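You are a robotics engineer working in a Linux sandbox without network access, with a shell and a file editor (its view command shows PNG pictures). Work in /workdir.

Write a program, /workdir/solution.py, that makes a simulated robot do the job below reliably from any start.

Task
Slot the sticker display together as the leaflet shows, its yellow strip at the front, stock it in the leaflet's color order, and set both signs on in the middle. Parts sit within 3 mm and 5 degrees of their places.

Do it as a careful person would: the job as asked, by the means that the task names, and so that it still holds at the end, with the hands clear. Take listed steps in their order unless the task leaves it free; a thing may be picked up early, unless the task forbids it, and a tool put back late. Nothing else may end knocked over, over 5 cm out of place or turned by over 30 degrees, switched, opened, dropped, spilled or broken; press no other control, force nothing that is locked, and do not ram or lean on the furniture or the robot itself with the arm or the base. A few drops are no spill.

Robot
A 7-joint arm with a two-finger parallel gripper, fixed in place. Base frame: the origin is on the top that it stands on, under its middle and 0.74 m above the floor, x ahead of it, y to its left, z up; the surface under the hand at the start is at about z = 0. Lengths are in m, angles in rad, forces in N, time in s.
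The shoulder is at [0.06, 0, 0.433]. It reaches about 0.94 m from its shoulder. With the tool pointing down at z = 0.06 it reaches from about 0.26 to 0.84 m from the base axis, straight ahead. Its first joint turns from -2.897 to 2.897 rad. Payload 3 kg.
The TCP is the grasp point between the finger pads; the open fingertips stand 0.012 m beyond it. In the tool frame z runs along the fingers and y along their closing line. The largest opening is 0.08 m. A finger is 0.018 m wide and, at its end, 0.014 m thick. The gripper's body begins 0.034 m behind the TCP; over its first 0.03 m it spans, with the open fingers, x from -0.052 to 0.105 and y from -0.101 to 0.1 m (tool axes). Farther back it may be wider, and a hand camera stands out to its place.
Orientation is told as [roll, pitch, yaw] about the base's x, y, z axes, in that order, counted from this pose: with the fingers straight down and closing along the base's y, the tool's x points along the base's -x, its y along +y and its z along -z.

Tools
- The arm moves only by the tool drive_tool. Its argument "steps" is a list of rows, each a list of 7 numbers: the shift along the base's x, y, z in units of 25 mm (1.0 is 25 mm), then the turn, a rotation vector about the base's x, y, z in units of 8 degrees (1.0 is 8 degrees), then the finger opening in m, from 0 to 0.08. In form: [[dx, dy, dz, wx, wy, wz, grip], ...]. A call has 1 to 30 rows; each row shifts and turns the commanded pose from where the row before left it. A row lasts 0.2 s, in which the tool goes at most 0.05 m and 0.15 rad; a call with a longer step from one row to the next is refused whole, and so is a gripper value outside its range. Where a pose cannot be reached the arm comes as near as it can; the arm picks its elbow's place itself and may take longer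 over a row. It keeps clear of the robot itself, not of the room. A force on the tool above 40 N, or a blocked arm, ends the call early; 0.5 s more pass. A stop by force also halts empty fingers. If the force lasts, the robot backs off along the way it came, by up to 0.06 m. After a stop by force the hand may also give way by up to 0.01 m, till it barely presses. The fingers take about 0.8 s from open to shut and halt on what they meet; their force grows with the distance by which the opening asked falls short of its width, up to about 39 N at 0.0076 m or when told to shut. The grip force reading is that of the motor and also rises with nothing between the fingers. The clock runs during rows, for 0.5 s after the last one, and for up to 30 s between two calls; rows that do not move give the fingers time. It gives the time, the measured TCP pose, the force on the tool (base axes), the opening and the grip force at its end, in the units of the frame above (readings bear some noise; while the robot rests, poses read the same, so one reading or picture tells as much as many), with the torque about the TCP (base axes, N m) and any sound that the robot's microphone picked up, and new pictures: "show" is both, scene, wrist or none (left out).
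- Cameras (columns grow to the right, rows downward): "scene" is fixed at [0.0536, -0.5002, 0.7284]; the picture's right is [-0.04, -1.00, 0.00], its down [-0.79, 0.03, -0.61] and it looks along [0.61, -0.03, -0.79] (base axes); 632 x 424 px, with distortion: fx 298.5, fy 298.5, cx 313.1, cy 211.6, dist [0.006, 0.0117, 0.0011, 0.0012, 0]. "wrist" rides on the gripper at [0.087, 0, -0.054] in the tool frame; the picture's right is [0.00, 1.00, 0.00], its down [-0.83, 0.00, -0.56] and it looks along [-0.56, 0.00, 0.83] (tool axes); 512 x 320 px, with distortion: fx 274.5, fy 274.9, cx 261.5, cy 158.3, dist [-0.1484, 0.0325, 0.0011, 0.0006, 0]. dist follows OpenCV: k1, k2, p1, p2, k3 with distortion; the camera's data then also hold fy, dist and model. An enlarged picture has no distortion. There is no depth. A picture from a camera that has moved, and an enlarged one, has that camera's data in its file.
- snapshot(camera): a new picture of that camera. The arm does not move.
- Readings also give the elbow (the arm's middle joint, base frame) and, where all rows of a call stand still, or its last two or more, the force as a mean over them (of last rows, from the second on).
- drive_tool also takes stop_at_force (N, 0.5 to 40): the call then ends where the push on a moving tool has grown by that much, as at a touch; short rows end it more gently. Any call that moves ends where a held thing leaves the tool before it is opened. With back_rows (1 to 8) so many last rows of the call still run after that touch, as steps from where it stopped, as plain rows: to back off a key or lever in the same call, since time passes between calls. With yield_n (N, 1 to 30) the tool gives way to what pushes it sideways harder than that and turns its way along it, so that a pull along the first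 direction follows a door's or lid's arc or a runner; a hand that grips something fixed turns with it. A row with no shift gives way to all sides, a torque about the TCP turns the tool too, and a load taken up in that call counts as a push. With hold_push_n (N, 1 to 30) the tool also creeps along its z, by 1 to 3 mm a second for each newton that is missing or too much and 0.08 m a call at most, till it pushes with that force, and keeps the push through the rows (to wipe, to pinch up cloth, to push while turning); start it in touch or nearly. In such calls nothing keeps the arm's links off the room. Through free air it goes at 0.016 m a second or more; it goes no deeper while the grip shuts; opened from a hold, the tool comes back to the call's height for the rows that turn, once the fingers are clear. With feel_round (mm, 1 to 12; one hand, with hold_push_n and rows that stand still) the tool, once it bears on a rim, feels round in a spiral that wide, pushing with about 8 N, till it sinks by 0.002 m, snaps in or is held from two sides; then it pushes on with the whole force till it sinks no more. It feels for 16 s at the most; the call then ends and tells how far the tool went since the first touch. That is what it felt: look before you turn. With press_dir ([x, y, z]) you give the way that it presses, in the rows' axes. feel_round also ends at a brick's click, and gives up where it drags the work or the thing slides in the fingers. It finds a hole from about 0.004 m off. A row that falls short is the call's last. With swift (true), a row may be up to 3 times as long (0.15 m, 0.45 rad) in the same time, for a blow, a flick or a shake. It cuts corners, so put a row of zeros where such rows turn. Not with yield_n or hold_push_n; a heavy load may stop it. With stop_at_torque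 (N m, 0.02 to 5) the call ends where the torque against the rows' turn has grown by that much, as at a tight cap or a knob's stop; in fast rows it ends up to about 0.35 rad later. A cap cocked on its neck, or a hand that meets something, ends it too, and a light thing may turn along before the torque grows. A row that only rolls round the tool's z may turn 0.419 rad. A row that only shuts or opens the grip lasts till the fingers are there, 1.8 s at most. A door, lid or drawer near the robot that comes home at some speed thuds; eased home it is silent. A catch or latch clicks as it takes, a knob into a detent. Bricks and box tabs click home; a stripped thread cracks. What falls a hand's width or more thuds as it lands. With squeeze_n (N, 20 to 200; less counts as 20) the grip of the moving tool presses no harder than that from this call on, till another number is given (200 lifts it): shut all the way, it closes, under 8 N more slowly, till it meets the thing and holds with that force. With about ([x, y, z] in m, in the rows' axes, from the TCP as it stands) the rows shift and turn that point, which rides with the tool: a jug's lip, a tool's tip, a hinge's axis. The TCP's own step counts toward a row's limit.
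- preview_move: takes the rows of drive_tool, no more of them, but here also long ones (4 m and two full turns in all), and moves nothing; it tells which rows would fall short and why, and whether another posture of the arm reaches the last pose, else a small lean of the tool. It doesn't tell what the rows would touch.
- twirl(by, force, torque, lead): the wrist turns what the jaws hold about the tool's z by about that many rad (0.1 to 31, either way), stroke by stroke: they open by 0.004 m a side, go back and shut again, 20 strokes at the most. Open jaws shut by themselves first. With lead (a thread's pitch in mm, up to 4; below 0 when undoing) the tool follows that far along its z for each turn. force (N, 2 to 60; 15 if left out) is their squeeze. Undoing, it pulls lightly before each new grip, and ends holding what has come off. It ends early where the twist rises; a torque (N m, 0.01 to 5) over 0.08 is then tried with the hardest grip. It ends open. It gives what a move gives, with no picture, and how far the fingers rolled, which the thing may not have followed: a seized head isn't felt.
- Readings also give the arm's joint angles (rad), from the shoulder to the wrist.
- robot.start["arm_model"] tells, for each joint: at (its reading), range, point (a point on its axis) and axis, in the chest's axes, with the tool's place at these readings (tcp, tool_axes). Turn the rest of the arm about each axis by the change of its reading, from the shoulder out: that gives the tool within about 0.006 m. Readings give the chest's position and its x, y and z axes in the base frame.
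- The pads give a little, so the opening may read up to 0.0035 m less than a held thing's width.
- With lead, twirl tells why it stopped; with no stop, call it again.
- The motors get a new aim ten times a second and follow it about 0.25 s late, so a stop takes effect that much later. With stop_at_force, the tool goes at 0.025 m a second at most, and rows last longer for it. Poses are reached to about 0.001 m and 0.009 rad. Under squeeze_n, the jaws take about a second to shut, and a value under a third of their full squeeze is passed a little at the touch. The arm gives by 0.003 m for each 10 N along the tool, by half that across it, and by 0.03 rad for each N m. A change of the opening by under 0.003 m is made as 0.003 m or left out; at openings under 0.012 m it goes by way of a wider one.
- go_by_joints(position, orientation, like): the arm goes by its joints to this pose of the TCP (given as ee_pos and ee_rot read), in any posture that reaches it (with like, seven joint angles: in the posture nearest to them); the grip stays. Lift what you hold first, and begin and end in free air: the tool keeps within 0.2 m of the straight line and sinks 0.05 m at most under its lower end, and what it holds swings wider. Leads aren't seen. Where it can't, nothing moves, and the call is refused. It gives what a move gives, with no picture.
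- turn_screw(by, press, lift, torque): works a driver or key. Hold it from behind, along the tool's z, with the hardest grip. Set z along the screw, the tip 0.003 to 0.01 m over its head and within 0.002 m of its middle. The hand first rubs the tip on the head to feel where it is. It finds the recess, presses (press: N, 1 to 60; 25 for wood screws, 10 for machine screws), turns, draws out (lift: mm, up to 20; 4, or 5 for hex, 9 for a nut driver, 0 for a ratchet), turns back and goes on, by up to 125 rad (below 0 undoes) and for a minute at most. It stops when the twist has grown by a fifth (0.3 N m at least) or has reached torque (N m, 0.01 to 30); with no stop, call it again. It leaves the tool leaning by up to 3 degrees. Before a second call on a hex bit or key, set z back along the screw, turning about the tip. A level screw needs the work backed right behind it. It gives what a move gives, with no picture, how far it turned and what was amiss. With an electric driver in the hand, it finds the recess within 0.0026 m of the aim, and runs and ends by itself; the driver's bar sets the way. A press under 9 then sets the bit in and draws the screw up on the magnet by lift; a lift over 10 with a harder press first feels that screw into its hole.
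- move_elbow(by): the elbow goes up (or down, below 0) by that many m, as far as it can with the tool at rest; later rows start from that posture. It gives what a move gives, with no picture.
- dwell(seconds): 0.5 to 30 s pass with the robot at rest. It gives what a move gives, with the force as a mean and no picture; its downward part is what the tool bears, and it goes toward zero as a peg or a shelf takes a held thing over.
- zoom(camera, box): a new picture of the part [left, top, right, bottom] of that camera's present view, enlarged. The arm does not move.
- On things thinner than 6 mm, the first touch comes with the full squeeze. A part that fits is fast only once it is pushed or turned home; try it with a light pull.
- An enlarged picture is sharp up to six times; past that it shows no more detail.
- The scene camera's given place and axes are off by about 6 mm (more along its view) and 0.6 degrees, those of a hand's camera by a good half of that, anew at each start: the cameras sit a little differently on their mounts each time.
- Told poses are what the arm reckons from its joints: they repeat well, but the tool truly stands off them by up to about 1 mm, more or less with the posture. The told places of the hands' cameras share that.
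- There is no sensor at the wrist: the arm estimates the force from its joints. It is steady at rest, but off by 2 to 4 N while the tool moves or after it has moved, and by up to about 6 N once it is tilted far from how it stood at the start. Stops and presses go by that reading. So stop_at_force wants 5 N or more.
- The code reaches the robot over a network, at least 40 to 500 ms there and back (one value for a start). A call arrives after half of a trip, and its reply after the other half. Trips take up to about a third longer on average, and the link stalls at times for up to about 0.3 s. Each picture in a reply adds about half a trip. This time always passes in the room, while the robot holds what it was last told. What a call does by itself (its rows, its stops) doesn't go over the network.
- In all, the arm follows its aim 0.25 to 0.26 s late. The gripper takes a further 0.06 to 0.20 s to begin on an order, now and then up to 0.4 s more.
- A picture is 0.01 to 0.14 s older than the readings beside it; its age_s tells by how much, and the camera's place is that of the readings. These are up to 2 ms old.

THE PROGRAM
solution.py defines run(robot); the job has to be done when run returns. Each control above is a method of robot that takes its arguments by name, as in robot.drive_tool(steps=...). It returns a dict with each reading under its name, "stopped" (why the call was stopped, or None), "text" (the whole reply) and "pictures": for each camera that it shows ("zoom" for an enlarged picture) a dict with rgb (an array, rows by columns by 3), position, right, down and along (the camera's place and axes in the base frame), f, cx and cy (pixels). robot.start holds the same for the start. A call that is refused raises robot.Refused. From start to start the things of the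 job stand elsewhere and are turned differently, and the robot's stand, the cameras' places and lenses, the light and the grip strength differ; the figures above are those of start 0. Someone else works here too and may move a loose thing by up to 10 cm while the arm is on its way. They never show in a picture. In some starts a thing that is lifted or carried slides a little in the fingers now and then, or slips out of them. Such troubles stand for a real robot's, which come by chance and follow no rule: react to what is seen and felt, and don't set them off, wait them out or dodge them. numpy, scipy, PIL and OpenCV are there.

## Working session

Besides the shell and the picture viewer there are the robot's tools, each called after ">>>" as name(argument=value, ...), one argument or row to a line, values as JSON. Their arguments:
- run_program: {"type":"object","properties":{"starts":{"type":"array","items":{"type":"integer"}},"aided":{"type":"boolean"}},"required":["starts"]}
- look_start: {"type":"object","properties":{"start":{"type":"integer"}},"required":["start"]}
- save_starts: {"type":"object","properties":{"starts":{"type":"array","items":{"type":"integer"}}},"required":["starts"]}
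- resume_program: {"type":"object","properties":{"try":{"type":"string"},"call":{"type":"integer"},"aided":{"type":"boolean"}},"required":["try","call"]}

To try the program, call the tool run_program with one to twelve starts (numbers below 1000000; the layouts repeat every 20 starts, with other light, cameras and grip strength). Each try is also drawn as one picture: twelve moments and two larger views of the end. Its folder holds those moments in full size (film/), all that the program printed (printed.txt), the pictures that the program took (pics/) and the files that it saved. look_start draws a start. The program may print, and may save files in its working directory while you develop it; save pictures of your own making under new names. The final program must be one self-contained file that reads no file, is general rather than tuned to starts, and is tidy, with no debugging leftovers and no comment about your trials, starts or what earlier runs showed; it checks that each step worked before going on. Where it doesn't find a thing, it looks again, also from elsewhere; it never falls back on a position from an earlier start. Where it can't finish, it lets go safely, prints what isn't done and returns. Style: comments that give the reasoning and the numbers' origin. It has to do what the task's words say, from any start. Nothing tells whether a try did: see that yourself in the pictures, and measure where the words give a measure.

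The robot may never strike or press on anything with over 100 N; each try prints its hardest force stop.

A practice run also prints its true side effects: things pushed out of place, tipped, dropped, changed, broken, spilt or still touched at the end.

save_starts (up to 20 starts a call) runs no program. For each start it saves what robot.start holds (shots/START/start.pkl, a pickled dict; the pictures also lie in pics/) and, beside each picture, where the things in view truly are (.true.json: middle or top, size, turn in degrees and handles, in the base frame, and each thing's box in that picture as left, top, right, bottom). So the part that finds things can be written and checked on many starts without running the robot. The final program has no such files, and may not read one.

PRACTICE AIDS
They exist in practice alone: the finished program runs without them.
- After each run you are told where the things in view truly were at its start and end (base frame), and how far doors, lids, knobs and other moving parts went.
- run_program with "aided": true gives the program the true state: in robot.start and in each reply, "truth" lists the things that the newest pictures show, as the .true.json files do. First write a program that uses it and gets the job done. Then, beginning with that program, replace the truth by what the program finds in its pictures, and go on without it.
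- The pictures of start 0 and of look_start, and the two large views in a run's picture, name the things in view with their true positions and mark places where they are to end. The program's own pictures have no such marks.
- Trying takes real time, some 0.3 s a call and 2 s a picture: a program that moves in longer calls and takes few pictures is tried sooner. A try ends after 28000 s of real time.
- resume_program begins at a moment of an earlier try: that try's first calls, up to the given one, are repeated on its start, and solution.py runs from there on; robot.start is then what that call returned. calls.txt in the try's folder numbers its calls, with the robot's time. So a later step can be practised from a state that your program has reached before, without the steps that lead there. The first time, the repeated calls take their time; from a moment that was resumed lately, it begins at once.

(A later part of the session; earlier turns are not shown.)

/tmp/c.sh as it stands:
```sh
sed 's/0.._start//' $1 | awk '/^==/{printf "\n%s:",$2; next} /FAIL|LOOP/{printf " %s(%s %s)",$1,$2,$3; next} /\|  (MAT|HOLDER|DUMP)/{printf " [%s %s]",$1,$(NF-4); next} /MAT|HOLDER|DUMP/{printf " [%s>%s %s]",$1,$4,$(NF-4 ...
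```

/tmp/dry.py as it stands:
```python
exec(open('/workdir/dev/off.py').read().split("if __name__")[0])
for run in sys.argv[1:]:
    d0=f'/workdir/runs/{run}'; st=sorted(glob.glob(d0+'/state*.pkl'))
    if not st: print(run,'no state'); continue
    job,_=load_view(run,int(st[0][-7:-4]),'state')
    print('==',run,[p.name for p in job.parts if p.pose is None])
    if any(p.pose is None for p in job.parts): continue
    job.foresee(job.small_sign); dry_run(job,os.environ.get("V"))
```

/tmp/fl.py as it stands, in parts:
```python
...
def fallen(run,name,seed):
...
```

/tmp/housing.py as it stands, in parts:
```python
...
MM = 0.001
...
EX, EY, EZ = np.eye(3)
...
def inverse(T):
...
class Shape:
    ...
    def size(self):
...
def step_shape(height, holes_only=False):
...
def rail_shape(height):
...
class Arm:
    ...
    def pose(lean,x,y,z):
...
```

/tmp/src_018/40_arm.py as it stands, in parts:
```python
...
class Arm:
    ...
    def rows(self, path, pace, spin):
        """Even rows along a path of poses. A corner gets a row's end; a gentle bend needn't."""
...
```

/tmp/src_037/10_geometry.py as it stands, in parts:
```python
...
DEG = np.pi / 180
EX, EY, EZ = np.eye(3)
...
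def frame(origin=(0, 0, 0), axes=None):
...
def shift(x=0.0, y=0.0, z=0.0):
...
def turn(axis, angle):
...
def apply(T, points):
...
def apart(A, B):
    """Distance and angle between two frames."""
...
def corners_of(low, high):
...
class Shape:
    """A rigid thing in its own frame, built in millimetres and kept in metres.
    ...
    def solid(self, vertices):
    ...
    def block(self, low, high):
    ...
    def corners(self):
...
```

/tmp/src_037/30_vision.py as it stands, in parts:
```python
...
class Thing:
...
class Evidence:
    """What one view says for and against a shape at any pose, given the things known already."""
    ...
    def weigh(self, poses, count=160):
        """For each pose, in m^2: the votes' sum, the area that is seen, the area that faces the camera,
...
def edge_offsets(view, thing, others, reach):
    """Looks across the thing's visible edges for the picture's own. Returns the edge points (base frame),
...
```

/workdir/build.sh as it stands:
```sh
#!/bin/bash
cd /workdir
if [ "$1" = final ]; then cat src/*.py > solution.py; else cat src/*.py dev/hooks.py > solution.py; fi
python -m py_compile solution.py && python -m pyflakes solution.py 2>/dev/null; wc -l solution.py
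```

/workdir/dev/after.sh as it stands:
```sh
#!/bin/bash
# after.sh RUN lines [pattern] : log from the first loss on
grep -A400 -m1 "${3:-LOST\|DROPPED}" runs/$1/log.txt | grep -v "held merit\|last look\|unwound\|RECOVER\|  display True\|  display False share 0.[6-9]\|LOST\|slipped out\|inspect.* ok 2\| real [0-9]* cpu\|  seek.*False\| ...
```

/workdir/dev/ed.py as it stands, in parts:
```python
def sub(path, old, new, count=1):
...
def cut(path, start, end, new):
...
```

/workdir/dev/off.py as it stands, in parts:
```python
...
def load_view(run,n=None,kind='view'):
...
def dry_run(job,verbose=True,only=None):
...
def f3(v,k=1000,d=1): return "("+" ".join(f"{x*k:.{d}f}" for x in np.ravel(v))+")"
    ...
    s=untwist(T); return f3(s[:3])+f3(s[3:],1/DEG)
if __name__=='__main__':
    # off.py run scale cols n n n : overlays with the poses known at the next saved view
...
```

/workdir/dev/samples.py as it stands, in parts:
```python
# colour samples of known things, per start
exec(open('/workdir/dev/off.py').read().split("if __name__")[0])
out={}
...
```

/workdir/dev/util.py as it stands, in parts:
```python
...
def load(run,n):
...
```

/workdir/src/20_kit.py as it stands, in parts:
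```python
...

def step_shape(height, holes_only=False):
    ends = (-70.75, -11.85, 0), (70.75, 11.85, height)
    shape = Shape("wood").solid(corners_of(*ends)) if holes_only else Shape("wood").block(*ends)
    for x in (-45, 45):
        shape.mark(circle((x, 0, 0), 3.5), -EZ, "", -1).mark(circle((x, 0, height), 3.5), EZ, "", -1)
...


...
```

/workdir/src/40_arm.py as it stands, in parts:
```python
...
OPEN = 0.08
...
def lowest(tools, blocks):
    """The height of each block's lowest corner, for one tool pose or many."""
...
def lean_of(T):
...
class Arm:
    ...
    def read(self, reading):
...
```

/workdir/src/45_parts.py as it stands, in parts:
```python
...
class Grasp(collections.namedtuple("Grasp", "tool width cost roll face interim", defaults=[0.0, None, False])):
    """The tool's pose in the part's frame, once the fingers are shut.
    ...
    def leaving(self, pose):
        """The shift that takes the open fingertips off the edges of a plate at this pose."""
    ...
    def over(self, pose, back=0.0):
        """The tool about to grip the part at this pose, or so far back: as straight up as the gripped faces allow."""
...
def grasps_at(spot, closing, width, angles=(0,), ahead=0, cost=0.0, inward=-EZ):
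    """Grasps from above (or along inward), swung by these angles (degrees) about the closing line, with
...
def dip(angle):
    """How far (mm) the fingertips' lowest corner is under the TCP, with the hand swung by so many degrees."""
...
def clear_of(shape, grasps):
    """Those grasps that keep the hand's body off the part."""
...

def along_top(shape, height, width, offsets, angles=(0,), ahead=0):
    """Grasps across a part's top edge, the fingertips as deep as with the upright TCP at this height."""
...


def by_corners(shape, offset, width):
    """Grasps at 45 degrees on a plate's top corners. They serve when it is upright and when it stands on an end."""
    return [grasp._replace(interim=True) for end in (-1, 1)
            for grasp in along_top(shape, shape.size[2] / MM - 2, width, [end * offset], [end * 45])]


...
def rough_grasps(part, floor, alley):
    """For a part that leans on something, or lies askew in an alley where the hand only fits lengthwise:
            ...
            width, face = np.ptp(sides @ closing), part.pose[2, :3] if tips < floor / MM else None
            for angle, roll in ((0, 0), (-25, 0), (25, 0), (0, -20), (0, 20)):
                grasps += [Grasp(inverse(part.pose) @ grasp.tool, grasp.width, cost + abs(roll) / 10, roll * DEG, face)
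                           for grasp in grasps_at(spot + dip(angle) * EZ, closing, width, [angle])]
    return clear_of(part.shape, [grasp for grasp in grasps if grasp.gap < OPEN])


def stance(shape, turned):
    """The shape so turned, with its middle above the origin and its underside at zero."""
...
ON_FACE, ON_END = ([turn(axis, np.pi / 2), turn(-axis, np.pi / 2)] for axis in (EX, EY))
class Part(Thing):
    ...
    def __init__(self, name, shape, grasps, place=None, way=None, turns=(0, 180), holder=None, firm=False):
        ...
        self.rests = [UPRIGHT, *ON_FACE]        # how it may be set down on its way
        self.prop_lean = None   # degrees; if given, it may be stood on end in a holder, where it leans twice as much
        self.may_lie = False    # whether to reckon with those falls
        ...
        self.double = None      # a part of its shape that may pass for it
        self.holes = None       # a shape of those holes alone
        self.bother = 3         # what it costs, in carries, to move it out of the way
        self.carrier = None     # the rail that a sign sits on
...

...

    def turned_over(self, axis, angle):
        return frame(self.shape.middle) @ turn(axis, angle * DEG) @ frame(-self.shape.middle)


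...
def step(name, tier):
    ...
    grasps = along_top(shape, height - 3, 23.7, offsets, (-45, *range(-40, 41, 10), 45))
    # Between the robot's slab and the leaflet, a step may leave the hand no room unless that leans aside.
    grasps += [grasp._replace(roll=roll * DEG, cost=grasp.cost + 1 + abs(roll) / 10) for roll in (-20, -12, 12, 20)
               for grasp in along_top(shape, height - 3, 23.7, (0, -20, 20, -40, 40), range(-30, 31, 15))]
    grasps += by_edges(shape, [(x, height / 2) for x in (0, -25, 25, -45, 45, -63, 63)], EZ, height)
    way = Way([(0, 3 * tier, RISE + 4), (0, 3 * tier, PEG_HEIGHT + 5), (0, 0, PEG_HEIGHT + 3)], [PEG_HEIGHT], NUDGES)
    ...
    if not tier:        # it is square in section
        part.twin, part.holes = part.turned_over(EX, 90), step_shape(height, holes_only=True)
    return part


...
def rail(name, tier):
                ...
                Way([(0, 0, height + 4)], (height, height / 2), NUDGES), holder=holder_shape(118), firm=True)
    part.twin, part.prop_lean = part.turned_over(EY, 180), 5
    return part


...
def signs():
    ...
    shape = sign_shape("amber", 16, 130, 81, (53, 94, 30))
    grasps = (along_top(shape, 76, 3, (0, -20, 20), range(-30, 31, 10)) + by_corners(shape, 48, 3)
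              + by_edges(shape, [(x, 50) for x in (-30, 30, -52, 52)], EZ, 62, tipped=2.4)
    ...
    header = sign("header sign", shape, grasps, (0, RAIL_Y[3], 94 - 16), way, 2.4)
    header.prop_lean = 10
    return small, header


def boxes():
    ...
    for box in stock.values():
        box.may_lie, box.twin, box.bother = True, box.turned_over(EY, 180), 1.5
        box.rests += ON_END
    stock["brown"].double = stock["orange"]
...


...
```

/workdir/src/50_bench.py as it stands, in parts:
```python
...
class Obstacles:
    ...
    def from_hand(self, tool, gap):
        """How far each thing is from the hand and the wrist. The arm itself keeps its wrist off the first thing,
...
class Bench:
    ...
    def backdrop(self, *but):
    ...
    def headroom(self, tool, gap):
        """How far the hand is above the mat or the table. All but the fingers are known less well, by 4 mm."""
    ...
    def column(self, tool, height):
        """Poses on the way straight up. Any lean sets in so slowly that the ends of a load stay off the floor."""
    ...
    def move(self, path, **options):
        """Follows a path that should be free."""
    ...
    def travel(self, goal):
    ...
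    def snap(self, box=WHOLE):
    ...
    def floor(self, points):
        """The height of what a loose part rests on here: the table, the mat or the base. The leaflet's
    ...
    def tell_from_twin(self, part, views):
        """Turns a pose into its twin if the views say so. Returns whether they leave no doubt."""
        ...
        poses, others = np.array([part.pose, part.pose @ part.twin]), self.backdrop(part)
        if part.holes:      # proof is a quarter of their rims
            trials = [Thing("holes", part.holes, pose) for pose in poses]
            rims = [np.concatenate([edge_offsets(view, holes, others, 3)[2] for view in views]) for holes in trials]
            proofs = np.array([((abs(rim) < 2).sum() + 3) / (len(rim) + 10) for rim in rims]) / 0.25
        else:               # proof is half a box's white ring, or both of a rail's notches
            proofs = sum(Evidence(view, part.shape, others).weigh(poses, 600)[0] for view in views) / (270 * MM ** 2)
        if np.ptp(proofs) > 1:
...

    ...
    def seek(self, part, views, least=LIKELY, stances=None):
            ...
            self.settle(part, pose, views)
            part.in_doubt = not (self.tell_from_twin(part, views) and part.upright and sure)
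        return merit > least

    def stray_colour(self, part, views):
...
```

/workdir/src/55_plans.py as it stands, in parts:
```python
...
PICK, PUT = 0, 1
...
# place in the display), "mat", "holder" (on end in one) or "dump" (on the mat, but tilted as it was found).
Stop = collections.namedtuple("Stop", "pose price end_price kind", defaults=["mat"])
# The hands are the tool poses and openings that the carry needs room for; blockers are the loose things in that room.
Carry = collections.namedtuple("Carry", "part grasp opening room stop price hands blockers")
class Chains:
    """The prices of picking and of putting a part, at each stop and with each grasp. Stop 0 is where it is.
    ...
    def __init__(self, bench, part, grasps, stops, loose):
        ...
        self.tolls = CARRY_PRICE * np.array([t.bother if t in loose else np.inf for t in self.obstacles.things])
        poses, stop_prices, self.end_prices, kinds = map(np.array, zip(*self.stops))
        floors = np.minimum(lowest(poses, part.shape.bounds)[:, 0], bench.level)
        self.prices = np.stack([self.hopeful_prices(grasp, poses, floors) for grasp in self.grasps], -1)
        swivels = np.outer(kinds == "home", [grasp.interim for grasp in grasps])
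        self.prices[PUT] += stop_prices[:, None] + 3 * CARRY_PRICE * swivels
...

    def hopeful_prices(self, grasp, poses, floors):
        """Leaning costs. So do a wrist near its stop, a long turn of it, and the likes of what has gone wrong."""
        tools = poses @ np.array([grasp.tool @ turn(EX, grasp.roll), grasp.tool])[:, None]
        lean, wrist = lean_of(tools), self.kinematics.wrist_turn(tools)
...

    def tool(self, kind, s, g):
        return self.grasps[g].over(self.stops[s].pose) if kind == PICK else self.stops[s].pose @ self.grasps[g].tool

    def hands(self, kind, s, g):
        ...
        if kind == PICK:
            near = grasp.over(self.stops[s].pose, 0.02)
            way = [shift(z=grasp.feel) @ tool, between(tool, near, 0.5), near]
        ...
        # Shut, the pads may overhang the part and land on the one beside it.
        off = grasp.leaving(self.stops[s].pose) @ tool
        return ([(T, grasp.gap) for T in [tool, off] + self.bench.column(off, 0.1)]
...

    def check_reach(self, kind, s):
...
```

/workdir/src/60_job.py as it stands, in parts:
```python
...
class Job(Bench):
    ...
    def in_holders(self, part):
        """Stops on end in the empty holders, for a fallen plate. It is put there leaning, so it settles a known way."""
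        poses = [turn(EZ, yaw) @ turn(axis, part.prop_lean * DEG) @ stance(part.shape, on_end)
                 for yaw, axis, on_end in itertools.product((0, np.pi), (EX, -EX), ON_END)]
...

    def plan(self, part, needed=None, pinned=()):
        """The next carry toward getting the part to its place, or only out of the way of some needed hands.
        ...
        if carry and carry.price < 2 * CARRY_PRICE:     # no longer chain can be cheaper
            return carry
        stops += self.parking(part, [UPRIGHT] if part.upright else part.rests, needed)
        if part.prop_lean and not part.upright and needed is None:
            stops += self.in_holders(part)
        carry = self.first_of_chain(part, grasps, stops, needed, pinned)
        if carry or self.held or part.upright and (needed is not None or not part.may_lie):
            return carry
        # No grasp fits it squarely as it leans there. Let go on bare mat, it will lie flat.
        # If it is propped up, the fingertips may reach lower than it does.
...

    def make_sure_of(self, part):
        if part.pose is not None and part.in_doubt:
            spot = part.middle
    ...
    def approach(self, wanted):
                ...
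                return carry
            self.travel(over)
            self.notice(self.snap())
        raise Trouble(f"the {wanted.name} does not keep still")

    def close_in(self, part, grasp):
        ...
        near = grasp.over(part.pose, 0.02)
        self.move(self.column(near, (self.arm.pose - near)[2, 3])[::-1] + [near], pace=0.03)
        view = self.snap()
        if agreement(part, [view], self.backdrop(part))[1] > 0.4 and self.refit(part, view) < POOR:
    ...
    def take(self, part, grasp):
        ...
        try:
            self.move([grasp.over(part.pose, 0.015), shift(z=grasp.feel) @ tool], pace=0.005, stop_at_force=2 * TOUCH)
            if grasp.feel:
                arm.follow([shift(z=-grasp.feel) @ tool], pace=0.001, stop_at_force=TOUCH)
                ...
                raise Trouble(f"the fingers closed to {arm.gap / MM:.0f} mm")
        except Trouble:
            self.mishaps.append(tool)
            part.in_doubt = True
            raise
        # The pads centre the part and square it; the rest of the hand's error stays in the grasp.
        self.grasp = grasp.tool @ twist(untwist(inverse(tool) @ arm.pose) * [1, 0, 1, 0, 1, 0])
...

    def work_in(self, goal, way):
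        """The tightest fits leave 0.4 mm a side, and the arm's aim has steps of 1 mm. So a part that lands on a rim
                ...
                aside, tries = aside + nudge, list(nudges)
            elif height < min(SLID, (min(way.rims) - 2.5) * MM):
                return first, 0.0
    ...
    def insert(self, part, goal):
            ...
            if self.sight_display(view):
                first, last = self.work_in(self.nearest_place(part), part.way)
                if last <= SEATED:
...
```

```bash
cd /workdir; cat > /tmp/tw2.py <<'E'
exec(open('/workdir/dev/off.py').read().split("if __name__")[0])
cases=pickle.load(open('/tmp/cases.pkl','rb'))
import copy
def notches(height):
    s=rail_shape(height); x,_,z=abs(s.edges[:,0]/MM).T
    s.edges=s.edges[(abs(x-74.5)<3.6)&(abs(z-height/2)>1.5)]
    return s
data=[]
for run,n,name,up,tt,te in cases:
    if run[:3]<'024': continue
    ns=[k for k in range(n-7,n+1) if os.path.exists(f'/workdir/runs/{run}/view{k:03d}.pkl')][-3:]
    try:
        jv=[load_view(run,k) for k in ns]
        nxt=[k for k in range(n,n+30) if os.path.exists(f'/workdir/runs/{run}/state{k:03d}.pkl') and k>=n or k>n and os.path.exists(f'/workdir/runs/{run}/view{k:03d}.pkl')][0]
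        kind='view' if nxt>n and os.path.exists(f'/workdir/runs/{run}/view{nxt:03d}.pkl') else 'state'
        j2,_=load_view(run,nxt,kind)
    except Exception as e: print(run,n,'ERR',repr(e)[:60]); continue
    job=jv[-1][0]; part=job.by[name]; views=[v for _,v in jv]
    if j2.by[name].pose is None or j2.held: continue
    part.pose=j2.by[name].pose
    poses,others=np.array([part.pose,part.pose@part.twin]),job.backdrop(part)
    col=sum(Evidence(view,part.shape,others).weigh(poses,600)[0] for view in views)/(270*MM**2)
    col2=sum(Evidence(view,part.shape,others).weigh(poses,4000)[0] for view in views)/(270*MM**2)
    trials=[Thing('h',notches(part.shape.size[2]/MM),p) for p in poses]
    rims=[np.concatenate([edge_offsets(view,h,others,3)[2] for view in views]) for h in trials]
    pr=np.array([((abs(r)<2).sum()+3)/(len(r)+10) for r in rims])/0.25
    pr1=np.array([((abs(r)<1.2).sum()+3)/(len(r)+10) for r in rims])/0.25
    right=abs(float(tt)-float(te))<20
    print(run,n,name,tt,te,'OK ' if right else 'WRONG','col %.1f %.1f'%(col[0]-col[1],col2[0]-col2[1]),'edges %.1f'%(pr[0]-pr[1]),pr.round(1),'%.1f'%(pr1[0]-pr1[1]),[len(r) for r in rims])
E
timeout 550 python3 /tmp/tw2.py | cut -c1-140
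```

```text
(no output)
```

```bash
cd /workdir; sed -i 's/    if run\[:3\]<.024.: continue/    if run[:3]<"032": continue/' /tmp/tw2.py; timeout 200 python3 -u /tmp/tw2.py 2>&1 | cut -c1-140
```

```text
032_start103 142 rear rail 0 0 OK  col 1.1 1.3 edges 2.3 [3.7 1.4] 2.5 [244, 288]
032_start105 133 middle rail 0 0 OK  col 1.9 1.8 edges 1.8 [3.6 1.8] 2.2 [243, 282]
032_start105 155 rear rail 0 0 OK  col 1.4 1.7 edges 1.7 [3.6 1.8] 2.3 [227, 272]
032_start110 191 front rail 0 1 OK  col 1.7 1.8 edges 2.1 [3.8 1.7] 2.3 [232, 273]
032_start111 127 rear rail 0 0 OK  col 1.1 1.3 edges 2.0 [3.6 1.7] 1.7 [243, 282]
032_start112 126 rear rail 0 0 OK  col 1.1 1.7 edges 2.1 [3.6 1.5] 2.5 [244, 288]
032_start112 159 back panel 90 89 OK  col 4.0 5.3 edges 3.4 [3.9 0.4] 3.2 [471, 413]
032_start112 179 back panel 90 90 OK  col 4.3 3.0 edges 2.1 [2.6 0.5] 1.7 [390, 410]
032_start112 202 back panel 90 89 OK  col 4.1 5.2 edges 3.4 [3.9 0.5] 3.1 [395, 397]
032_start112 224 back panel 90 90 OK  col 0.2 -0.2 edges 2.3 [3.6 1.3] 2.3 [405, 410]
036_start153 108 front rail 0 0 OK  col 1.5 1.9 edges 2.3 [3.6 1.3] 2.5 [244, 288]
036_start153 129 middle rail 0 0 OK  col 1.4 1.5 edges 2.3 [3.7 1.4] 2.7 [244, 288]
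036_start153 153 rear rail 0 0 OK  col 1.4 1.9 edges 2.1 [3.7 1.5] 2.6 [244, 285]
038_start190 139 rear rail 90 90 OK  col 4.1 3.2 edges 2.7 [3.7 1.1] 2.8 [272, 283]
038_start190 173 rear rail 90 90 OK  col 0.6 0.3 edges 1.2 [2.3 1.1] 0.6 [208, 202]
038_start190 210 rear rail 90 90 OK  col 0.3 0.2 edges 1.9 [3.5 1.7] 2.3 [216, 216]
044_start185 163 back panel 0 0 OK  col 1.2 2.6 edges 2.8 [3.9 1. ] 2.9 [390, 423]
044_start185 183 back panel 60 61 OK  col 5.3 5.8 edges 3.2 [3.8 0.7] 2.8 [439, 381]
044_start185 201 back panel 60 61 OK  col 5.8 6.1 edges 3.4 [3.9 0.5] 3.2 [480, 474]
044_start185 220 back panel 0 0 OK  col 2.6 3.5 edges 2.5 [3.7 1.2] 2.5 [370, 426]
044_start186 124 front rail 0 0 OK  col -0.3 1.1 edges 2.2 [3.8 1.5] 2.6 [244, 288]
044_start186 145 middle rail 0 0 OK  col 1.7 1.9 edges 2.1 [3.7 1.5] 2.6 [244, 288]
044_start186 168 rear rail 0 0 OK  col 0.4 1.8 edges 2.0 [3.6 1.6] 2.5 [244, 288]
049_start320 121 front rail 131 131 OK  col 3.4 3.5 edges 2.3 [3.8 1.5] 2.6 [241, 234]
049_start320 140 front rail 180 0 WRONG col 0.9 0.3 edges -1.0 [2.8 3.7] -1.4 [211, 219]
049_start320 205 front rail 180 180 OK  col 1.2 1.3 edges 1.0 [3.8 2.7] 1.4 [236, 212]
049_start320 228 front rail 180 0 WRONG col -0.5 -0.5 edges -1.4 [2.4 3.8] -1.6 [210, 228]
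049_start320 283 front rail 180 180 OK  col 1.5 1.1 edges 1.4 [3.8 2.4] 1.6 [216, 201]
049_start320 306 front rail 180 0 WRONG col -0.8 -1.0 edges -1.7 [2.1 3.8] -2.1 [214, 234]
049_start320 362 front rail 180 180 OK  col 1.2 1.1 edges 1.0 [3.8 2.8] 1.3 [236, 210]
```

```bash
cd /workdir; cat dev/ed.py; sed -n 1,30p src/10_geometry.py; cat > /tmp/e1.py <<'E'
exec(open('/workdir/dev/ed.py').read())
sub(K,'''def step_shape(height, holes_only=False):
    ends = (-70.75, -11.85, 0), (70.75, 11.85, height)
    shape = Shape("wood").solid(corners_of(*ends)) if holes_only else Shape("wood").block(*ends)
''','''def step_shape(height):
    shape = Shape("wood").block((-70.75, -11.85, 0), (70.75, 11.85, height))
''')
sub(P,'''        self.holes = None       # a shape of those holes alone
''','''        self.telltales = None   # its shape with only the edges of those notches or holes
''')
sub(P,'''    def turned_over(self, axis, angle):
        return frame(self.shape.middle) @ turn(axis, angle * DEG) @ frame(-self.shape.middle)
''','''    def has_twin(self, axis, angle, by_edges):
        self.twin = frame(self.shape.middle) @ turn(axis, angle * DEG) @ frame(-self.shape.middle)
        if by_edges:
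            points, self.telltales = self.shape.edges[:, 0], copy.copy(self.shape)
            self.telltales.edges = self.shape.edges[KDTree(apply(self.twin, points)).query(points)[0] > 1.5 * MM]
''')
sub(P,'''        part.twin, part.holes = part.turned_over(EX, 90), step_shape(height, holes_only=True)
''','''        part.has_twin(EX, 90, by_edges=True)
''')
sub(P,'''    part.twin, part.prop_lean = part.turned_over(EY, 180), 5
''','''    part.has_twin(EY, 180, by_edges=True)
    part.prop_lean = 5
''')
sub(P,'''        box.may_lie, box.twin, box.bother = True, box.turned_over(EY, 180), 1.5
''','''        box.has_twin(EY, 180, by_edges=False)
        box.may_lie, box.bother = True, 1.5
''')
sub(P,'''def by_corners(shape, offset, width):
    """Grasps at 45 degrees on a plate's top corners. They serve when it is upright and when it stands on an end."""
    return [grasp._replace(interim=True) for end in (-1, 1)
            for grasp in along_top(shape, shape.size[2] / MM - 2, width, [end * offset], [end * 45])]
''','''def by_corners(shape, offset, width, bottom=0):
    """Grasps at 45 degrees on a plate's four corners. Each serves in two stances, a quarter turn apart."""
    top = shape.size[2] / MM
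    grasps = [grasp._replace(interim=True) for end in (-1, 1)
              for grasp in along_top(shape, top - 2, width, [end * offset], [end * 45])]
    flip = shift(z=(top + bottom) * MM) @ turn(EY, np.pi)
    return grasps + clear_of(shape, [grasp._replace(tool=flip @ grasp.tool) for grasp in grasps])
''')
sub(P,"by_corners(shape, 48, 3)","by_corners(shape, 48, 3, 19)")
sub(B,'''        if part.holes:      # proof is a quarter of their rims
            trials = [Thing("holes", part.holes, pose) for pose in poses]
            rims = [np.concatenate([edge_offsets(view, holes, others, 3)[2] for view in views]) for holes in trials]
            proofs = np.array([((abs(rim) < 2).sum() + 3) / (len(rim) + 10) for rim in rims]) / 0.25
        else:               # proof is half a box's white ring, or both of a rail's notches
''','''        if part.telltales:  # proof is a quarter of those edges
            trials = [Thing(part.name, part.telltales, pose) for pose in poses]
            rims = [np.concatenate([edge_offsets(view, trial, others, 3)[2] for view in views]) for trial in trials]
            proofs = np.array([((abs(rim) < 1.5).sum() + 3) / (len(rim) + 10) for rim in rims]) / 0.25
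        else:               # proof is half a box's white ring
''')
E
python3 /tmp/e1.py; grep -n "holes" src/* dev/hooks.py
```

```text
def sub(path, old, new, count=1):
    s=open(path).read()
    assert s.count(old)>=1, (path, old[:60])
    assert count!=1 or s.count(old)==1, ('many', path, old[:60])
    open(path,'w').write(s.replace(old,new))
def cut(path, start, end, new):
    s=open(path).read(); i=s.index(start); j=s.index(end,i) if end else len(s)
    open(path,'w').write(s[:i]+new+s[j:])
G,K,V,A,P,B,N,J=['/workdir/src/'+f+'.py' for f in ('10_geometry','20_kit','30_vision','40_arm','45_parts','50_bench','55_plans','60_job')]
"""Slots the sticker display together, stocks it in the leaflet's colour order and sets both signs on.

The hand camera surveys the mat and reads the leaflet. Each part is then carried to its place in the leaflet's
order, with a look before the grip, a look at it in the fingers, a way in by touch and a look at the result.
What is in the hand's way, has fallen or has been moved is found and carried by the same means.
"""

import collections
import contextlib
import functools
import itertools

import cv2
import numpy as np
from scipy.ndimage import distance_transform_edt, maximum_filter1d
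from scipy.optimize import linear_sum_assignment
from scipy.spatial import ConvexHull
from scipy.spatial.transform import Rotation

MM = 0.001
DEG = np.pi / 180
EX, EY, EZ = np.eye(3)


# ----------------------------------------------------------------------------
# Frames: 4 x 4 matrices, metres
# ----------------------------------------------------------------------------

def frame(origin=(0, 0, 0), axes=None):
    T = np.eye(4)
src/45_parts.py:177:        self.twin = None        # turns it into a pose that only its print, notches or holes tell from its own
src/45_parts.py:179:        self.telltales = None   # its shape with only the edges of those notches or holes
src/45_parts.py:211:    """One that has fallen on its face is stood on its end first, and from there laid on its holes."""
```

```bash
cd /workdir; cat > /tmp/e2.py <<'E'
exec(open('/workdir/dev/ed.py').read())
sub(G,"import contextlib\n","import contextlib\nimport copy\n")
sub(G,"from scipy.spatial import ConvexHull\n","from scipy.spatial import ConvexHull, KDTree\n")
sub(J,'''        self.tell_from_twin(part, views)
        return self.sits_right(part)
''','''        if not part.telltales:      # with its notches or holes the wrong way, it would not have gone down
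            self.tell_from_twin(part, views)
        return self.sits_right(part)
''')
sub(J,'''    def make_sure_of(self, part):
''','''    @contextlib.contextmanager
    def trying(self, part, grasp):
        """If a step toward this grasp goes wrong, the part gets a close look, and later plans shun the like."""
        tool = grasp.over(part.pose)
        try:
            yield
        except Trouble:
            self.mishaps.append(tool)
            part.in_doubt = True
            raise

    def make_sure_of(self, part):
''')
sub(J,'''            self.travel(over)
            self.notice(self.snap())
''','''            with self.trying(carry.part, carry.grasp):
                self.travel(over)
            self.notice(self.snap())
''')
sub(J,'''        self.move(self.column(near, (self.arm.pose - near)[2, 3])[::-1] + [near], pace=0.03)
''','''        wary = {} if part.upright else {"pace": 0.005, "stop_at_force": 2 * TOUCH}      # its pose is less sure
        with self.trying(part, grasp):
            self.move(self.column(near, (self.arm.pose - near)[2, 3])[::-1] + [near], **{"pace": 0.03, **wary})
''')
sub(J,'''        try:
            self.move([grasp.over(part.pose, 0.015)''','''        with self.trying(part, grasp):
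            self.move([grasp.over(part.pose, 0.015)''')
sub(J,'''        except Trouble:
            self.mishaps.append(tool)
            part.in_doubt = True
            raise
        # The pads centre''','''        # The pads centre''')
sub(J,"def work_in(self, goal, way):","def work_in(self, goal, way, slid=0.0):")
sub(J,"elif height < min(SLID, (min(way.rims) - 2.5) * MM):","elif height < min(slid, (min(way.rims) - 2.5) * MM):")
sub(J,"self.work_in(self.nearest_place(part), part.way)","self.work_in(self.nearest_place(part), part.way, SLID)")
E
python3 /tmp/e2.py; ./build.sh; bash dev/after.sh 049_start328 140 | tail -100 | grep -v "lower h" | head -60
```

```text
2621 solution.py
[348  940s]   parked at (208 38 62) up [-0. -0. -1.]
[348  940s] TROUBLE in advance : it cannot be gripped squarely
[357  968s]   STUDIED header sign True [0.48, 1.49, 0.99] at (209 38 21) up [ 0.  0. -1.] 
[365  989s]   took header sign (4 -0 11) w 8 open 26 gap 8.0 lean 0 price 3.10 r 0.68 
[370  999s]   parked at (208 39 62) up [ 0.  0. -1.]
[370  999s] TROUBLE in advance : it cannot be gripped squarely
[379 1026s]   STUDIED header sign True [0.48, 1.47, 1.17] at (208 38 21) up [-0.  0. -1.] 
[387 1048s]   took header sign (4 -0 11) w 8 open 26 gap 8.0 lean 0 price 3.10 r 0.68 
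[392 1058s]   parked at (208 39 62) up [-0.  0. -1.]
[392 1058s] TROUBLE in advance : it cannot be gripped squarely
[401 1085s]   STUDIED header sign True [0.47, 1.52, 0.86] at (208 38 21) up [ 0.  0. -1.] 
[409 1106s]   took header sign (4 -0 11) w 8 open 26 gap 8.0 lean 0 price 3.10 r 0.68 
[414 1115s]   parked at (208 39 62) up [ 0.  0. -1.]
[414 1115s] TROUBLE in advance : it cannot be gripped squarely
[423 1143s]   STUDIED header sign True [0.48, 1.5, 1.19] at (207 38 21) up [-0.    0.02 -1.  ] 
[431 1164s]   took header sign (4 -0 11) w 9 open 27 gap 8.0 lean 0 price 3.10 r 0.67 
[436 1173s]   parked at (207 39 62) up [-0.  0. -1.]
[436 1173s] TROUBLE in advance : it cannot be gripped squarely
[445 1201s]   STUDIED header sign True [1.58, 0.03, 1.63] at (176 65 -15) up [ 0.    1.   -0.04] 
[445 1201s]   plan header sign cpu 3.6 orange box
[447 1211s]   plan header sign cpu 3.6 orange box
[453 1222s]   took orange box (0 0 60) w 17 open 25 gap 16.5 lean 1 price 3.96 r 0.53  TRUE-est (0 -0 -1) 0/0 yaw 0
[458 1235s]   parked at (-142 -72 -18) up [0. 0. 1.]
[458 1235s]   plan header sign cpu 3.1 header sign
[460 1244s]   plan header sign cpu 3.1 header sign
[466 1257s]   took header sign (-30 10 50) w 62 open 73 gap 61.2 lean 0 price 5.08 r 0.65 
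[472 1277s]   parked at (-282 69 -13) up [ 0.  1. -0.]
[480 1292s]   took header sign (-30 13 49) w 62 open 79 gap 61.2 lean 45 price 6.12 r 0.36 
[486 1314s]   parked at (-291 57 46) up [1.  0.2 0. ]
[494 1347s]   STUDIED header sign True [0.29, 1.52, 1.52] at (-248 72 41) up [ 0.9   0.43 -0.  ] 
[503 1368s]   took header sign (30 13 49) w 62 open 80 gap 61.2 lean 20 price 5.30 r 0.42 
[508 1378s]   parked at (-291 57 46) up [1.  0.2 0. ]
[515 1403s]   STUDIED header sign True [0.28, 1.53, 1.57] at (-249 72 40) up [ 0.9   0.43 -0.  ] 
[524 1425s]   took header sign (30 13 49) w 62 open 80 gap 61.2 lean 20 price 5.30 r 0.42 
[529 1433s]   parked at (-291 57 46) up [1.  0.2 0. ]
[536 1459s]   STUDIED header sign True [0.34, 1.52, 1.24] at (-250 72 41) up [ 0.91  0.43 -0.  ] 
[545 1480s]   took header sign (30 13 49) w 62 open 80 gap 61.2 lean 20 price 5.30 r 0.42 
[550 1488s]   parked at (-291 57 46) up [1.  0.2 0. ]
[557 1514s]   STUDIED header sign True [0.3, 1.55, 1.23] at (-249 72 41) up [ 0.9   0.43 -0.  ] 
[566 1535s]   took header sign (30 13 49) w 62 open 80 gap 61.2 lean 20 price 5.30 r 0.42 
[571 1543s]   parked at (-291 57 46) up [1.  0.2 0. ]
[581 1573s]   STUDIED header sign True [0.33, 1.58, 1.58] at (-249 72 41) up [ 0.9   0.43 -0.  ] 
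[590 1593s]   took header sign (30 13 49) w 62 open 80 gap 61.4 lean 20 price 5.30 r 0.42 
[595 1602s]   parked at (-291 57 46) up [1.  0.2 0. ]
[602 1627s]   STUDIED header sign True [0.32, 1.55, 1.25] at (-249 72 41) up [ 0.91  0.42 -0.  ] 
[611 1648s]   took header sign (30 13 49) w 62 open 80 gap 61.2 lean 20 price 5.30 r 0.42 
[616 1658s]   parked at (-291 57 46) up [1.  0.2 0. ]
[623 1683s]   STUDIED header sign True [0.33, 1.57, 1.57] at (-250 72 41) up [ 0.9   0.43 -0.  ] 
[632 1704s]   took header sign (30 13 49) w 62 open 80 gap 61.2 lean 20 price 5.30 r 0.42 
[637 1713s]   parked at (-291 57 46) up [1.  0.2 0. ]
[646 1742s]   STUDIED header sign True [0.32, 1.57, 1.57] at (-249 72 41) up [ 0.9   0.43 -0.  ] 
[655 1763s]   took header sign (30 13 49) w 62 open 80 gap 61.2 lean 20 price 5.30 r 0.42 
[660 1771s]   parked at (-291 57 46) up [1.  0.2 0. ]
[660 1771s] REVIEW
[665 1783s]   inspect back panel BAD 2 merit 1.17 2.8 mm 3.7 deg (-0.7 -3.9 1.3)  TRUE-est (0 3 -1) 0/4 yaw 0
[678 1832s]   STUDIED header sign True [0.35, 0.4, 1.29] at (-250 71 40) up [ 0.89  0.46 -0.02] 
[687 1852s]   took header sign (30 13 49) w 62 open 80 gap 61.4 lean 17 price 5.26 r 0.42 
[692 1862s]   parked at (-291 57 47) up [1.  0.2 0. ]
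[699 1887s]   STUDIED header sign True [0.38, 1.53, 1.19] at (-247 72 42) up [ 0.91  0.42 -0.  ] 
[707 1907s]   took header sign (30 13 49) w 62 open 80 gap 61.4 lean 19 price 5.30 r 0.42 
```

```bash
cd /workdir; cat > /tmp/e3.py <<'E'
exec(open('/workdir/dev/ed.py').read())
sub(N,'''Stop = collections.namedtuple("Stop", "pose price end_price kind", defaults=["mat"])
''','''# A part that is let go there moves by its settling, given in its own frame.
Stop = collections.namedtuple("Stop", "pose price end_price kind settling", defaults=["mat", np.eye(4)])
''')
sub(N,'''        poses, stop_prices, self.end_prices, kinds = map(np.array, zip(*self.stops))
        floors = np.minimum(lowest(poses, part.shape.bounds)[:, 0], bench.level)
        self.prices = np.stack([self.hopeful_prices(grasp, poses, floors) for grasp in self.grasps], -1)
''','''        poses, stop_prices, self.end_prices, kinds, settlings = map(np.array, zip(*self.stops))
        self.poses = np.array([poses @ settlings, poses])
        floors = np.minimum(lowest(poses, part.shape.bounds)[:, 0], bench.level)
        self.prices = np.stack([self.hopeful_prices(grasp, floors) for grasp in self.grasps], -1)
''')
sub(N,"def hopeful_prices(self, grasp, poses, floors):","def hopeful_prices(self, grasp, floors):")
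sub(N,"        tools = poses @ np.array(","        tools = self.poses @ np.array(")
sub(N,"        return self.grasps[g].over(self.stops[s].pose) if kind == PICK else self.stops[s].pose @ self.grasps[g].tool",
      "        return self.grasps[g].over(self.poses[kind, s]) if kind == PICK else self.poses[kind, s] @ self.grasps[g].tool")
sub(N,"near = grasp.over(self.stops[s].pose, 0.02)","near = grasp.over(self.poses[kind, s], 0.02)")
sub(N,"off = grasp.leaving(self.stops[s].pose) @ tool","off = grasp.leaving(self.poses[kind, s]) @ tool")
cut(J,"        poses = [turn(EZ, yaw) @ turn(axis, part.prop_lean","    def plan(",'''        ways = [[turn(EZ, yaw) @ turn(axis, share * part.prop_lean * DEG) @ stance(part.shape, on_end)
                 for share in (0.4, 1)] for yaw, axis, on_end in itertools.product((0, np.pi), (EX, -EX), ON_END)]
        return [Stop(other.holder.pose @ put, 0.5, np.inf, "holder", inverse(put) @ settled) for other in self.parts
                for put, settled in ways if other.holder in self.holders and (other.placed or other is part)]

''')
sub(P,"        self.prop_lean = None   # degrees; if given, it may be stood on end in a holder, where it leans twice as much",
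      "        self.prop_lean = None   # if given, it may be stood on end in a holder, where it leans by so many degrees")
sub(P,"    part.prop_lean = 5\n","    part.prop_lean = 10\n")
sub(P,"header.prop_lean = 10","header.prop_lean = 25")
E
python3 /tmp/e3.py; cat > /tmp/why.py <<'E'
exec(open('/workdir/dev/off.py').read().split("if __name__")[0])
def why(job,part,grasps,top=6):
    ch=Chains(job,part,grasps,[Stop(job.places(part)[0],0,0,'home')],[]) if part.place else None
    ch.check_reach(PICK,0); rows=[]
    for g,gr in enumerate(grasps):
        if not np.isfinite(ch.prices[PICK,0,g]): continue
        hands=ch.hands(PICK,0,g); rooms=np.min([ch.obstacles.from_hand(T,gap) for T,gap in hands],axis=0)
        rows.append((rooms.min(),[(t.name,round(r*1000,1)) for t,r in zip(ch.obstacles.things,rooms) if r<0.004],f3(gr.tool[:3,3],d=0),'w %.0f lean %.0f roll %.0f head %.1f'%(gr.width*1000,lean_of(hands[0][0])/DEG,gr.roll/DEG,job.headroom(*hands[0])*1000),(job.base.pose[:3,:3].T@hands[0][0][:3,2]).round(1)))
    print(len(grasps),'grasps',len(rows),'reachable')
    for r in sorted(rows,key=lambda r:(-r[0],len(r[1])))[:top]: print('  %.1f'%(r[0]*1000),*r[1:])
if __name__=='__main__':
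  for run,n,name in (('049_start331',179,'header sign'),('049_start330',237,'small sign'),('049_start337',None,'header sign')):
    ns=sorted(int(f[-7:-4]) for f in glob.glob(f'/workdir/runs/{run}/state*.pkl')); k=[x for x in ns if x>=(n or 281)][0]
    job,_=load_view(run,k,'state'); part=job.by[name]
    rel=inverse(job.base.pose)@part.pose; print(run,k,name,f3(rel[:3,3]),rel[:3,:3].round(2).tolist(),'leaflet',f3((inverse(job.base.pose)@job.leaflet.pose)[:3,3]))
    why(job,part,part.grasps); why(job,part,rough_grasps(part,job.floor(part.middle),job.base.pose[:3,0]))
E
timeout 300 python3 -u /tmp/why.py | cut -c1-220
```

```text
049_start331 181 header sign (2.6 128.8 -17.3) [[1.0, 0.02, -0.0], [-0.02, 1.0, -0.0], [-0.0, 0.0, 1.0]] leaflet (-0.4 200.3 -20.1)
138 grasps 46 reachable
  0.0 [('back panel', np.float64(0.0))] (0 0 79) w 3 lean 30 roll 0 head 64.3 [ 0.5 -0.  -0.9]
  0.0 [('back panel', np.float64(0.0))] (0 0 79) w 3 lean 30 roll 0 head 64.3 [ 0.5 -0.  -0.9]
  0.0 [('back panel', np.float64(0.0))] (0 0 78) w 3 lean 20 roll 0 head 64.3 [ 0.3 -0.  -0.9]
  0.0 [('back panel', np.float64(0.0))] (0 0 78) w 3 lean 20 roll 0 head 64.3 [ 0.3 -0.  -0.9]
  0.0 [('back panel', np.float64(0.0))] (0 0 77) w 3 lean 10 roll 0 head 64.3 [ 0.2 -0.  -1. ]
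  0.0 [('back panel', np.float64(0.0))] (0 0 77) w 3 lean 10 roll 0 head 64.3 [ 0.2 -0.  -1. ]
94 grasps 94 reachable
  0.0 [('back panel', np.float64(0.0))] (-56 -0 67) w 3 lean 25 roll 0 head 53.1 [-0.4  0.  -0.9]
  0.0 [('back panel', np.float64(0.0))] (-44 -0 64) w 3 lean 0 roll 0 head 52.6 [ 0.  0. -1.]
  0.0 [('back panel', np.float64(0.0))] (-44 -0 64) w 3 lean 0 roll 0 head 52.6 [ 0.  0. -1.]
  0.0 [('back panel', np.float64(0.0))] (-44 -0 67) w 3 lean 25 roll 0 head 52.6 [-0.4  0.  -0.9]
  0.0 [('back panel', np.float64(0.0))] (-32 -0 65) w 3 lean 0 roll 0 head 53.0 [ 0.  0. -1.]
  0.0 [('back panel', np.float64(0.0))] (-32 -0 65) w 3 lean 0 roll 0 head 53.0 [ 0.  0. -1.]
049_start330 237 small sign (37.5 43.8 -1.5) [[-1.0, -0.01, -0.01], [0.01, -1.0, 0.02], [-0.01, 0.02, 1.0]] leaflet (0.1 200.1 -19.6)
56 grasps 43 reachable
  0.0 [('high step', np.float64(0.0)), ('right side', np.float64(0.0)), ('back panel', np.float64(0.0))] (0 0 31) w 36 lean 1 roll 0 head 34.9 [ 0. -0. -1.]
  0.0 [('high step', np.float64(0.0)), ('right side', np.float64(0.0)), ('back panel', np.float64(0.0))] (0 0 31) w 36 lean 21 roll 0 head 32.7 [ 0.  -0.4 -0.9]
  0.0 [('high step', np.float64(0.2)), ('right side', np.float64(0.0)), ('back panel', np.float64(0.0))] (0 0 35) w 36 lean 1 roll 0 head 38.9 [ 0. -0. -1.]
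  0.0 [('high step', np.float64(0.2)), ('right side', np.float64(0.0)), ('back panel', np.float64(0.0))] (0 0 35) w 36 lean 1 roll 0 head 38.9 [ 0. -0. -1.]
  0.0 [('high step', np.float64(0.0)), ('right side', np.float64(0.0)), ('back panel', np.float64(0.0))] (0 0 35) w 36 lean 21 roll 0 head 36.7 [ 0.  -0.4 -0.9]
  0.0 [('high step', np.float64(0.0)), ('rear rail', np.float64(0.0)), ('back panel', np.float64(0.0))] (0 0 30) w 3 lean 20 roll 0 head 31.5 [ 0.3 -0.  -0.9]
20 grasps 20 reachable
  0.0 [('base', np.float64(0.0)), ('high step', np.float64(0.0)), ('rear rail', np.float64(0.0)), ('back panel', np.float64(0.0)), ('green box', np.float64(0.0))] (3 0 15) w 8 lean 20 roll -20 head 10.2 [-0.  -0.3 -0.9]
  0.0 [('base', np.float64(1.3)), ('high step', np.float64(0.0)), ('right side', np.float64(0.0)), ('middle rail', np.float64(1.0)), ('rear rail', np.float64(0.0)), ('back panel', np.float64(0.0))] (-9 0 15) w 8 lean 0 r
  0.0 [('base', np.float64(1.3)), ('high step', np.float64(0.0)), ('right side', np.float64(0.0)), ('middle rail', np.float64(1.0)), ('rear rail', np.float64(0.0)), ('back panel', np.float64(0.0))] (-9 0 15) w 8 lean 0 r
  0.0 [('base', np.float64(0.0)), ('high step', np.float64(0.0)), ('right side', np.float64(0.0)), ('rear rail', np.float64(0.0)), ('back panel', np.float64(0.0)), ('green box', np.float64(0.0))] (-9 0 15) w 8 lean 20 ro
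  0.0 [('base', np.float64(0.0)), ('high step', np.float64(0.0)), ('right side', np.float64(0.0)), ('rear rail', np.float64(0.0)), ('back panel', np.float64(0.0)), ('green box', np.float64(0.0))] (-9 0 15) w 8 lean 20 ro
  0.0 [('base', np.float64(1.0)), ('high step', np.float64(0.0)), ('right side', np.float64(0.0)), ('middle rail', np.float64(0.7)), ('rear rail', np.float64(0.0)), ('back panel', np.float64(0.0))] (3 0 15) w 8 lean 0 ro
049_start337 283 header sign (11.8 68.4 3.1) [[-0.93, 0.09, -0.36], [-0.34, 0.17, 0.92], [0.15, 0.98, -0.13]] leaflet (0.7 205.0 -20.4)
138 grasps 35 reachable
  0.0 [('rear rail', np.float64(0.0)), ('back panel', np.float64(0.0))] (52 10 50) w 62 lean 10 roll 0 head 18.0 [-0.1 -0.1 -1. ]
  0.0 [('rear rail', np.float64(0.0)), ('back panel', np.float64(0.0))] (52 10 50) w 62 lean 10 roll 0 head 18.0 [-0.1 -0.1 -1. ]
  0.0 [('left side', np.float64(0.0)), ('back panel', np.float64(0.0))] (0 8 8) w 30 lean 10 roll 0 head 13.9 [-0.1 -0.1 -1. ]
  0.0 [('high step', np.float64(3.8)), ('rear rail', np.float64(0.0)), ('back panel', np.float64(0.0))] (30 10 50) w 62 lean 10 roll 0 head 14.8 [-0.1 -0.1 -1. ]
  0.0 [('high step', np.float64(3.8)), ('rear rail', np.float64(0.0)), ('back panel', np.float64(0.0))] (30 10 50) w 62 lean 10 roll 0 head 14.8 [-0.1 -0.1 -1. ]
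  0.0 [('left side', np.float64(0.0)), ('rear rail', np.float64(0.9)), ('back panel', np.float64(0.0))] (0 8 8) w 30 lean 10 roll 0 head 13.9 [-0.1 -0.1 -1. ]
78 grasps 52 reachable
  0.0 [('right side', np.float64(0.0))] (-39 10 78) w 57 lean 25 roll 0 head 3.8 [-0.   0.4 -0.9]
  0.0 [('high step', np.float64(0.0)), ('rear rail', np.float64(0.0)), ('back panel', np.float64(0.0))] (-32 6 49) w 62 lean 25 roll 0 head 1.7 [ 0.4  0.1 -0.9]
  0.0 [('high step', np.float64(0.0)), ('rear rail', np.float64(0.0)), ('back panel', np.float64(0.0))] (-32 6 49) w 62 lean 25 roll 0 head 1.7 [ 0.4  0.1 -0.9]
  0.0 [('high step', np.float64(0.0)), ('right side', np.float64(0.0)), ('back panel', np.float64(0.0))] (-39 10 78) w 57 lean 25 roll 0 head 3.8 [-0.   0.4 -0.9]
  0.0 [('leaflet', np.float64(0.7)), ('high step', np.float64(0.0)), ('right side', np.float64(0.0)), ('back panel', np.float64(0.0))] (-56 6 49) w 62 lean 0 roll 0 head 3.8 [-0. -0. -1.]
  0.0 [('leaflet', np.float64(0.7)), ('high step', np.float64(0.0)), ('right side', np.float64(0.0)), ('back panel', np.float64(0.0))] (-56 6 49) w 62 lean 0 roll 0 head 3.8 [-0. -0. -1.]
```

```bash
cd /workdir; cat > /tmp/e4.py <<'E'
exec(open('/workdir/dev/ed.py').read())
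sub(P,'''def along_top(shape,''','''def rolled(grasps, angles=(-20, -12, 12, 20)):
    """These grasps for a hand that has no room unless it leans aside."""
    return [grasp._replace(roll=angle * DEG, cost=grasp.cost + 1 + abs(angle) / 10)
            for angle in angles for grasp in grasps if not grasp.roll]


def along_top(shape,''')
sub(P,'''    # Between the robot's slab and the leaflet, a step may leave the hand no room unless that leans aside.
    grasps += [grasp._replace(roll=roll * DEG, cost=grasp.cost + 1 + abs(roll) / 10) for roll in (-20, -12, 12, 20)
               for grasp in along_top(shape, height - 3, 23.7, (0, -20, 20, -40, 40), range(-30, 31, 15))]
''','''    # A step may stand between the robot's slab and the leaflet.
    grasps += rolled(along_top(shape, height - 3, 23.7, (0, -20, 20, -40, 40), range(-30, 31, 15)))
''')
sub(P,'''            for angle, roll in ((0, 0), (-25, 0), (25, 0), (0, -20), (0, 20)):
                grasps += [Grasp(inverse(part.pose) @ grasp.tool, grasp.width, cost + abs(roll) / 10, roll * DEG, face)
                           for grasp in grasps_at(spot + dip(angle) * EZ, closing, width, [angle])]
    return clear_of(part.shape, [grasp for grasp in grasps if grasp.gap < OPEN])
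''','''            grasps += [Grasp(inverse(part.pose) @ grasp.tool, grasp.width, cost + abs(angle) / 90, face=face)
                       for angle in (0, -25, 25, -45, 45)
                       for grasp in grasps_at(spot + dip(angle) * EZ, closing, width, [angle])]
    grasps = clear_of(part.shape, [grasp for grasp in grasps if grasp.gap < OPEN])
    return grasps + rolled(grasps)
''')
sub(J,'''            return carry
        # No grasp fits it squarely''','''            return carry
        if part.upright and (carry := self.first_of_chain(part, grasps + rolled(grasps), stops, needed, pinned)):
            return carry
        # No grasp fits it squarely''')
E
python3 /tmp/e4.py; cat > /tmp/t5.py <<'E'
exec(open('/workdir/dev/off.py').read().split("if __name__")[0])
for run,n,name in (('049_start331',179,'small sign'),('049_start330',237,'small sign'),('049_start337',281,'header sign'),('049_start328',333,'header sign'),('049_start328',494,'header sign'),('049_start320',205,'front rail'),('049_start322',194,'front rail')):
    ns=sorted(int(f[-7:-4]) for f in glob.glob(f'/workdir/runs/{run}/view*.pkl')); k=[x for x in ns if x>n][0]
    job,_=load_view(run,k); part=job.by[name]; job.mishaps=[]
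    print(run,k,name,part.pose[2,:3].round(2)); dry_run(job,True,name)
E
timeout 500 python3 -u /tmp/t5.py | cut -c1-200
```

```text
049_start331 185 small sign [ 0. -0.  1.]
   FAIL small sign r 0.58 (80 140 2) t 1.6
049_start330 241 small sign [-0.01  0.02  1.  ]
   FAIL small sign r 0.55 (37 44 14) t 3.8
049_start337 286 header sign [ 0.14  0.98 -0.13]
   FAIL header sign r 0.49 (-3 106 -2) t 1.7
049_start328 337 header sign [-0.   -0.01 -1.  ]
   header sign | yellow box MAT(-152 78 -18)[0. 0. 1.] (-18 0 60) w 17 lean 0 0 roll 0 price 0.68 open 35 t 1.1
   header sign |  HOLDER(-291 -130 46)[-1.   0.2  0. ] (-48 0 18) w 3 lean 45 46 roll 0 price 3.26 open 24 t 0.8
   header sign |  MAT(278 109 -19)[0. 0. 1.] (-48 0 82) w 3 lean 46 45 roll 0 price 3.14 open 24 t 0.8
   header sign |   (0 0 76) w 3 lean 0 0 roll 0 price 0.15 open 24 t 0.1
049_start328 497 header sign [ 0.9   0.43 -0.  ]
   header sign |  HOLDER(-291 35 46)[ 1.  -0.2  0. ] (48 0 18) w 3 lean 50 46 roll 0 price 3.42 open 24 t 1.4
   header sign |  MAT(208 29 -19)[0. 0. 1.] (48 0 82) w 3 lean 46 45 roll 0 price 3.46 open 14 t 0.7
   header sign |   (0 0 76) w 3 lean 0 0 roll 0 price 0.19 open 24 t 0.1
049_start320 208 front rail [ 0. -0. -1.]
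   front rail | back panel MAT(198 37 -18)[0. 0. 1.] (-12 0 42) w 5 lean 0 0 roll 0 price 0.45 open 24 t 2.9
   front rail |  HOLDER(-239 -72 71)[-1.  -0.1  0. ] (-72 0 -1) w 5 lean 45 45 roll 0 price 3.91 open 24 t 1.6
   front rail |  MAT(-262 98 -19)[0. 0. 1.] (-72 0 23) w 5 lean 45 45 roll 0 price 3.77 open 24 t 1.8
   front rail |   (-12 0 24) w 5 lean 0 0 roll 0 price 0.38 open 24 t 0.2
049_start322 197 front rail [ 0. -0. -1.]
   front rail |  DUMP(-137 -27 4)[ 0. -0. -1.] (-33 -0 9) w 5 lean 0 0 roll 0 price 1.68 open 14 t 1.4
   front rail | red box MAT(163 -18 -18)[0. 0. 1.] (0 0 60) w 17 lean 0 0 roll 0 price 0.52 open 35 t 4.2
   front rail |  HOLDER(-240 -71 71)[-1.  -0.1  0. ] (-72 0 -1) w 5 lean 45 45 roll 0 price 4.45 open 13 t 4.2
   front rail |  MAT(-278 -87 -18)[0. 0. 1.] (-72 0 23) w 5 lean 45 45 roll 0 price 3.77 open 24 t 4.2
   front rail |   (-12 0 24) w 5 lean 0 0 roll 0 price 1.08 open 12 t 0.8
```

```bash
cd /workdir; cat > /tmp/e5.py <<'E'
exec(open('/workdir/dev/ed.py').read())
sub(J,'''        if carry or self.held or part.upright and (needed is not None or not part.may_lie):
            return carry
''','''        # Makeshifts are for what has fallen. Rather than use one on a standing box, the hand finds a way round it.
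        in_the_way = needed is not None and part in self.stock.values()
        if carry or self.held or part.upright and (in_the_way or not part.may_lie):
            return carry
''')
E
python3 /tmp/e5.py; sed -i "s/^for run,n,name in (.*/for run,n,name in (('049_start331',179,'small sign'),):/" /tmp/t5.py; timeout 500 python3 -u /tmp/t5.py | cut -c1-200; ./build.sh; cat /tmp/d20.sh
```

```text
049_start331 185 small sign [ 0. -0.  1.]
   FAIL small sign r 0.58 (80 140 2) t 4.9
2633 solution.py
set -- $(cat /tmp/R20)
python3 /tmp/dry.py ${@:1:10} > /tmp/d_a.txt 2>&1 & python3 /tmp/dry.py ${@:11:10} > /tmp/d_b.txt 2>&1; wait; cat /tmp/d_a.txt /tmp/d_b.txt > /tmp/d.txt; /tmp/c.sh /tmp/d.txt
```

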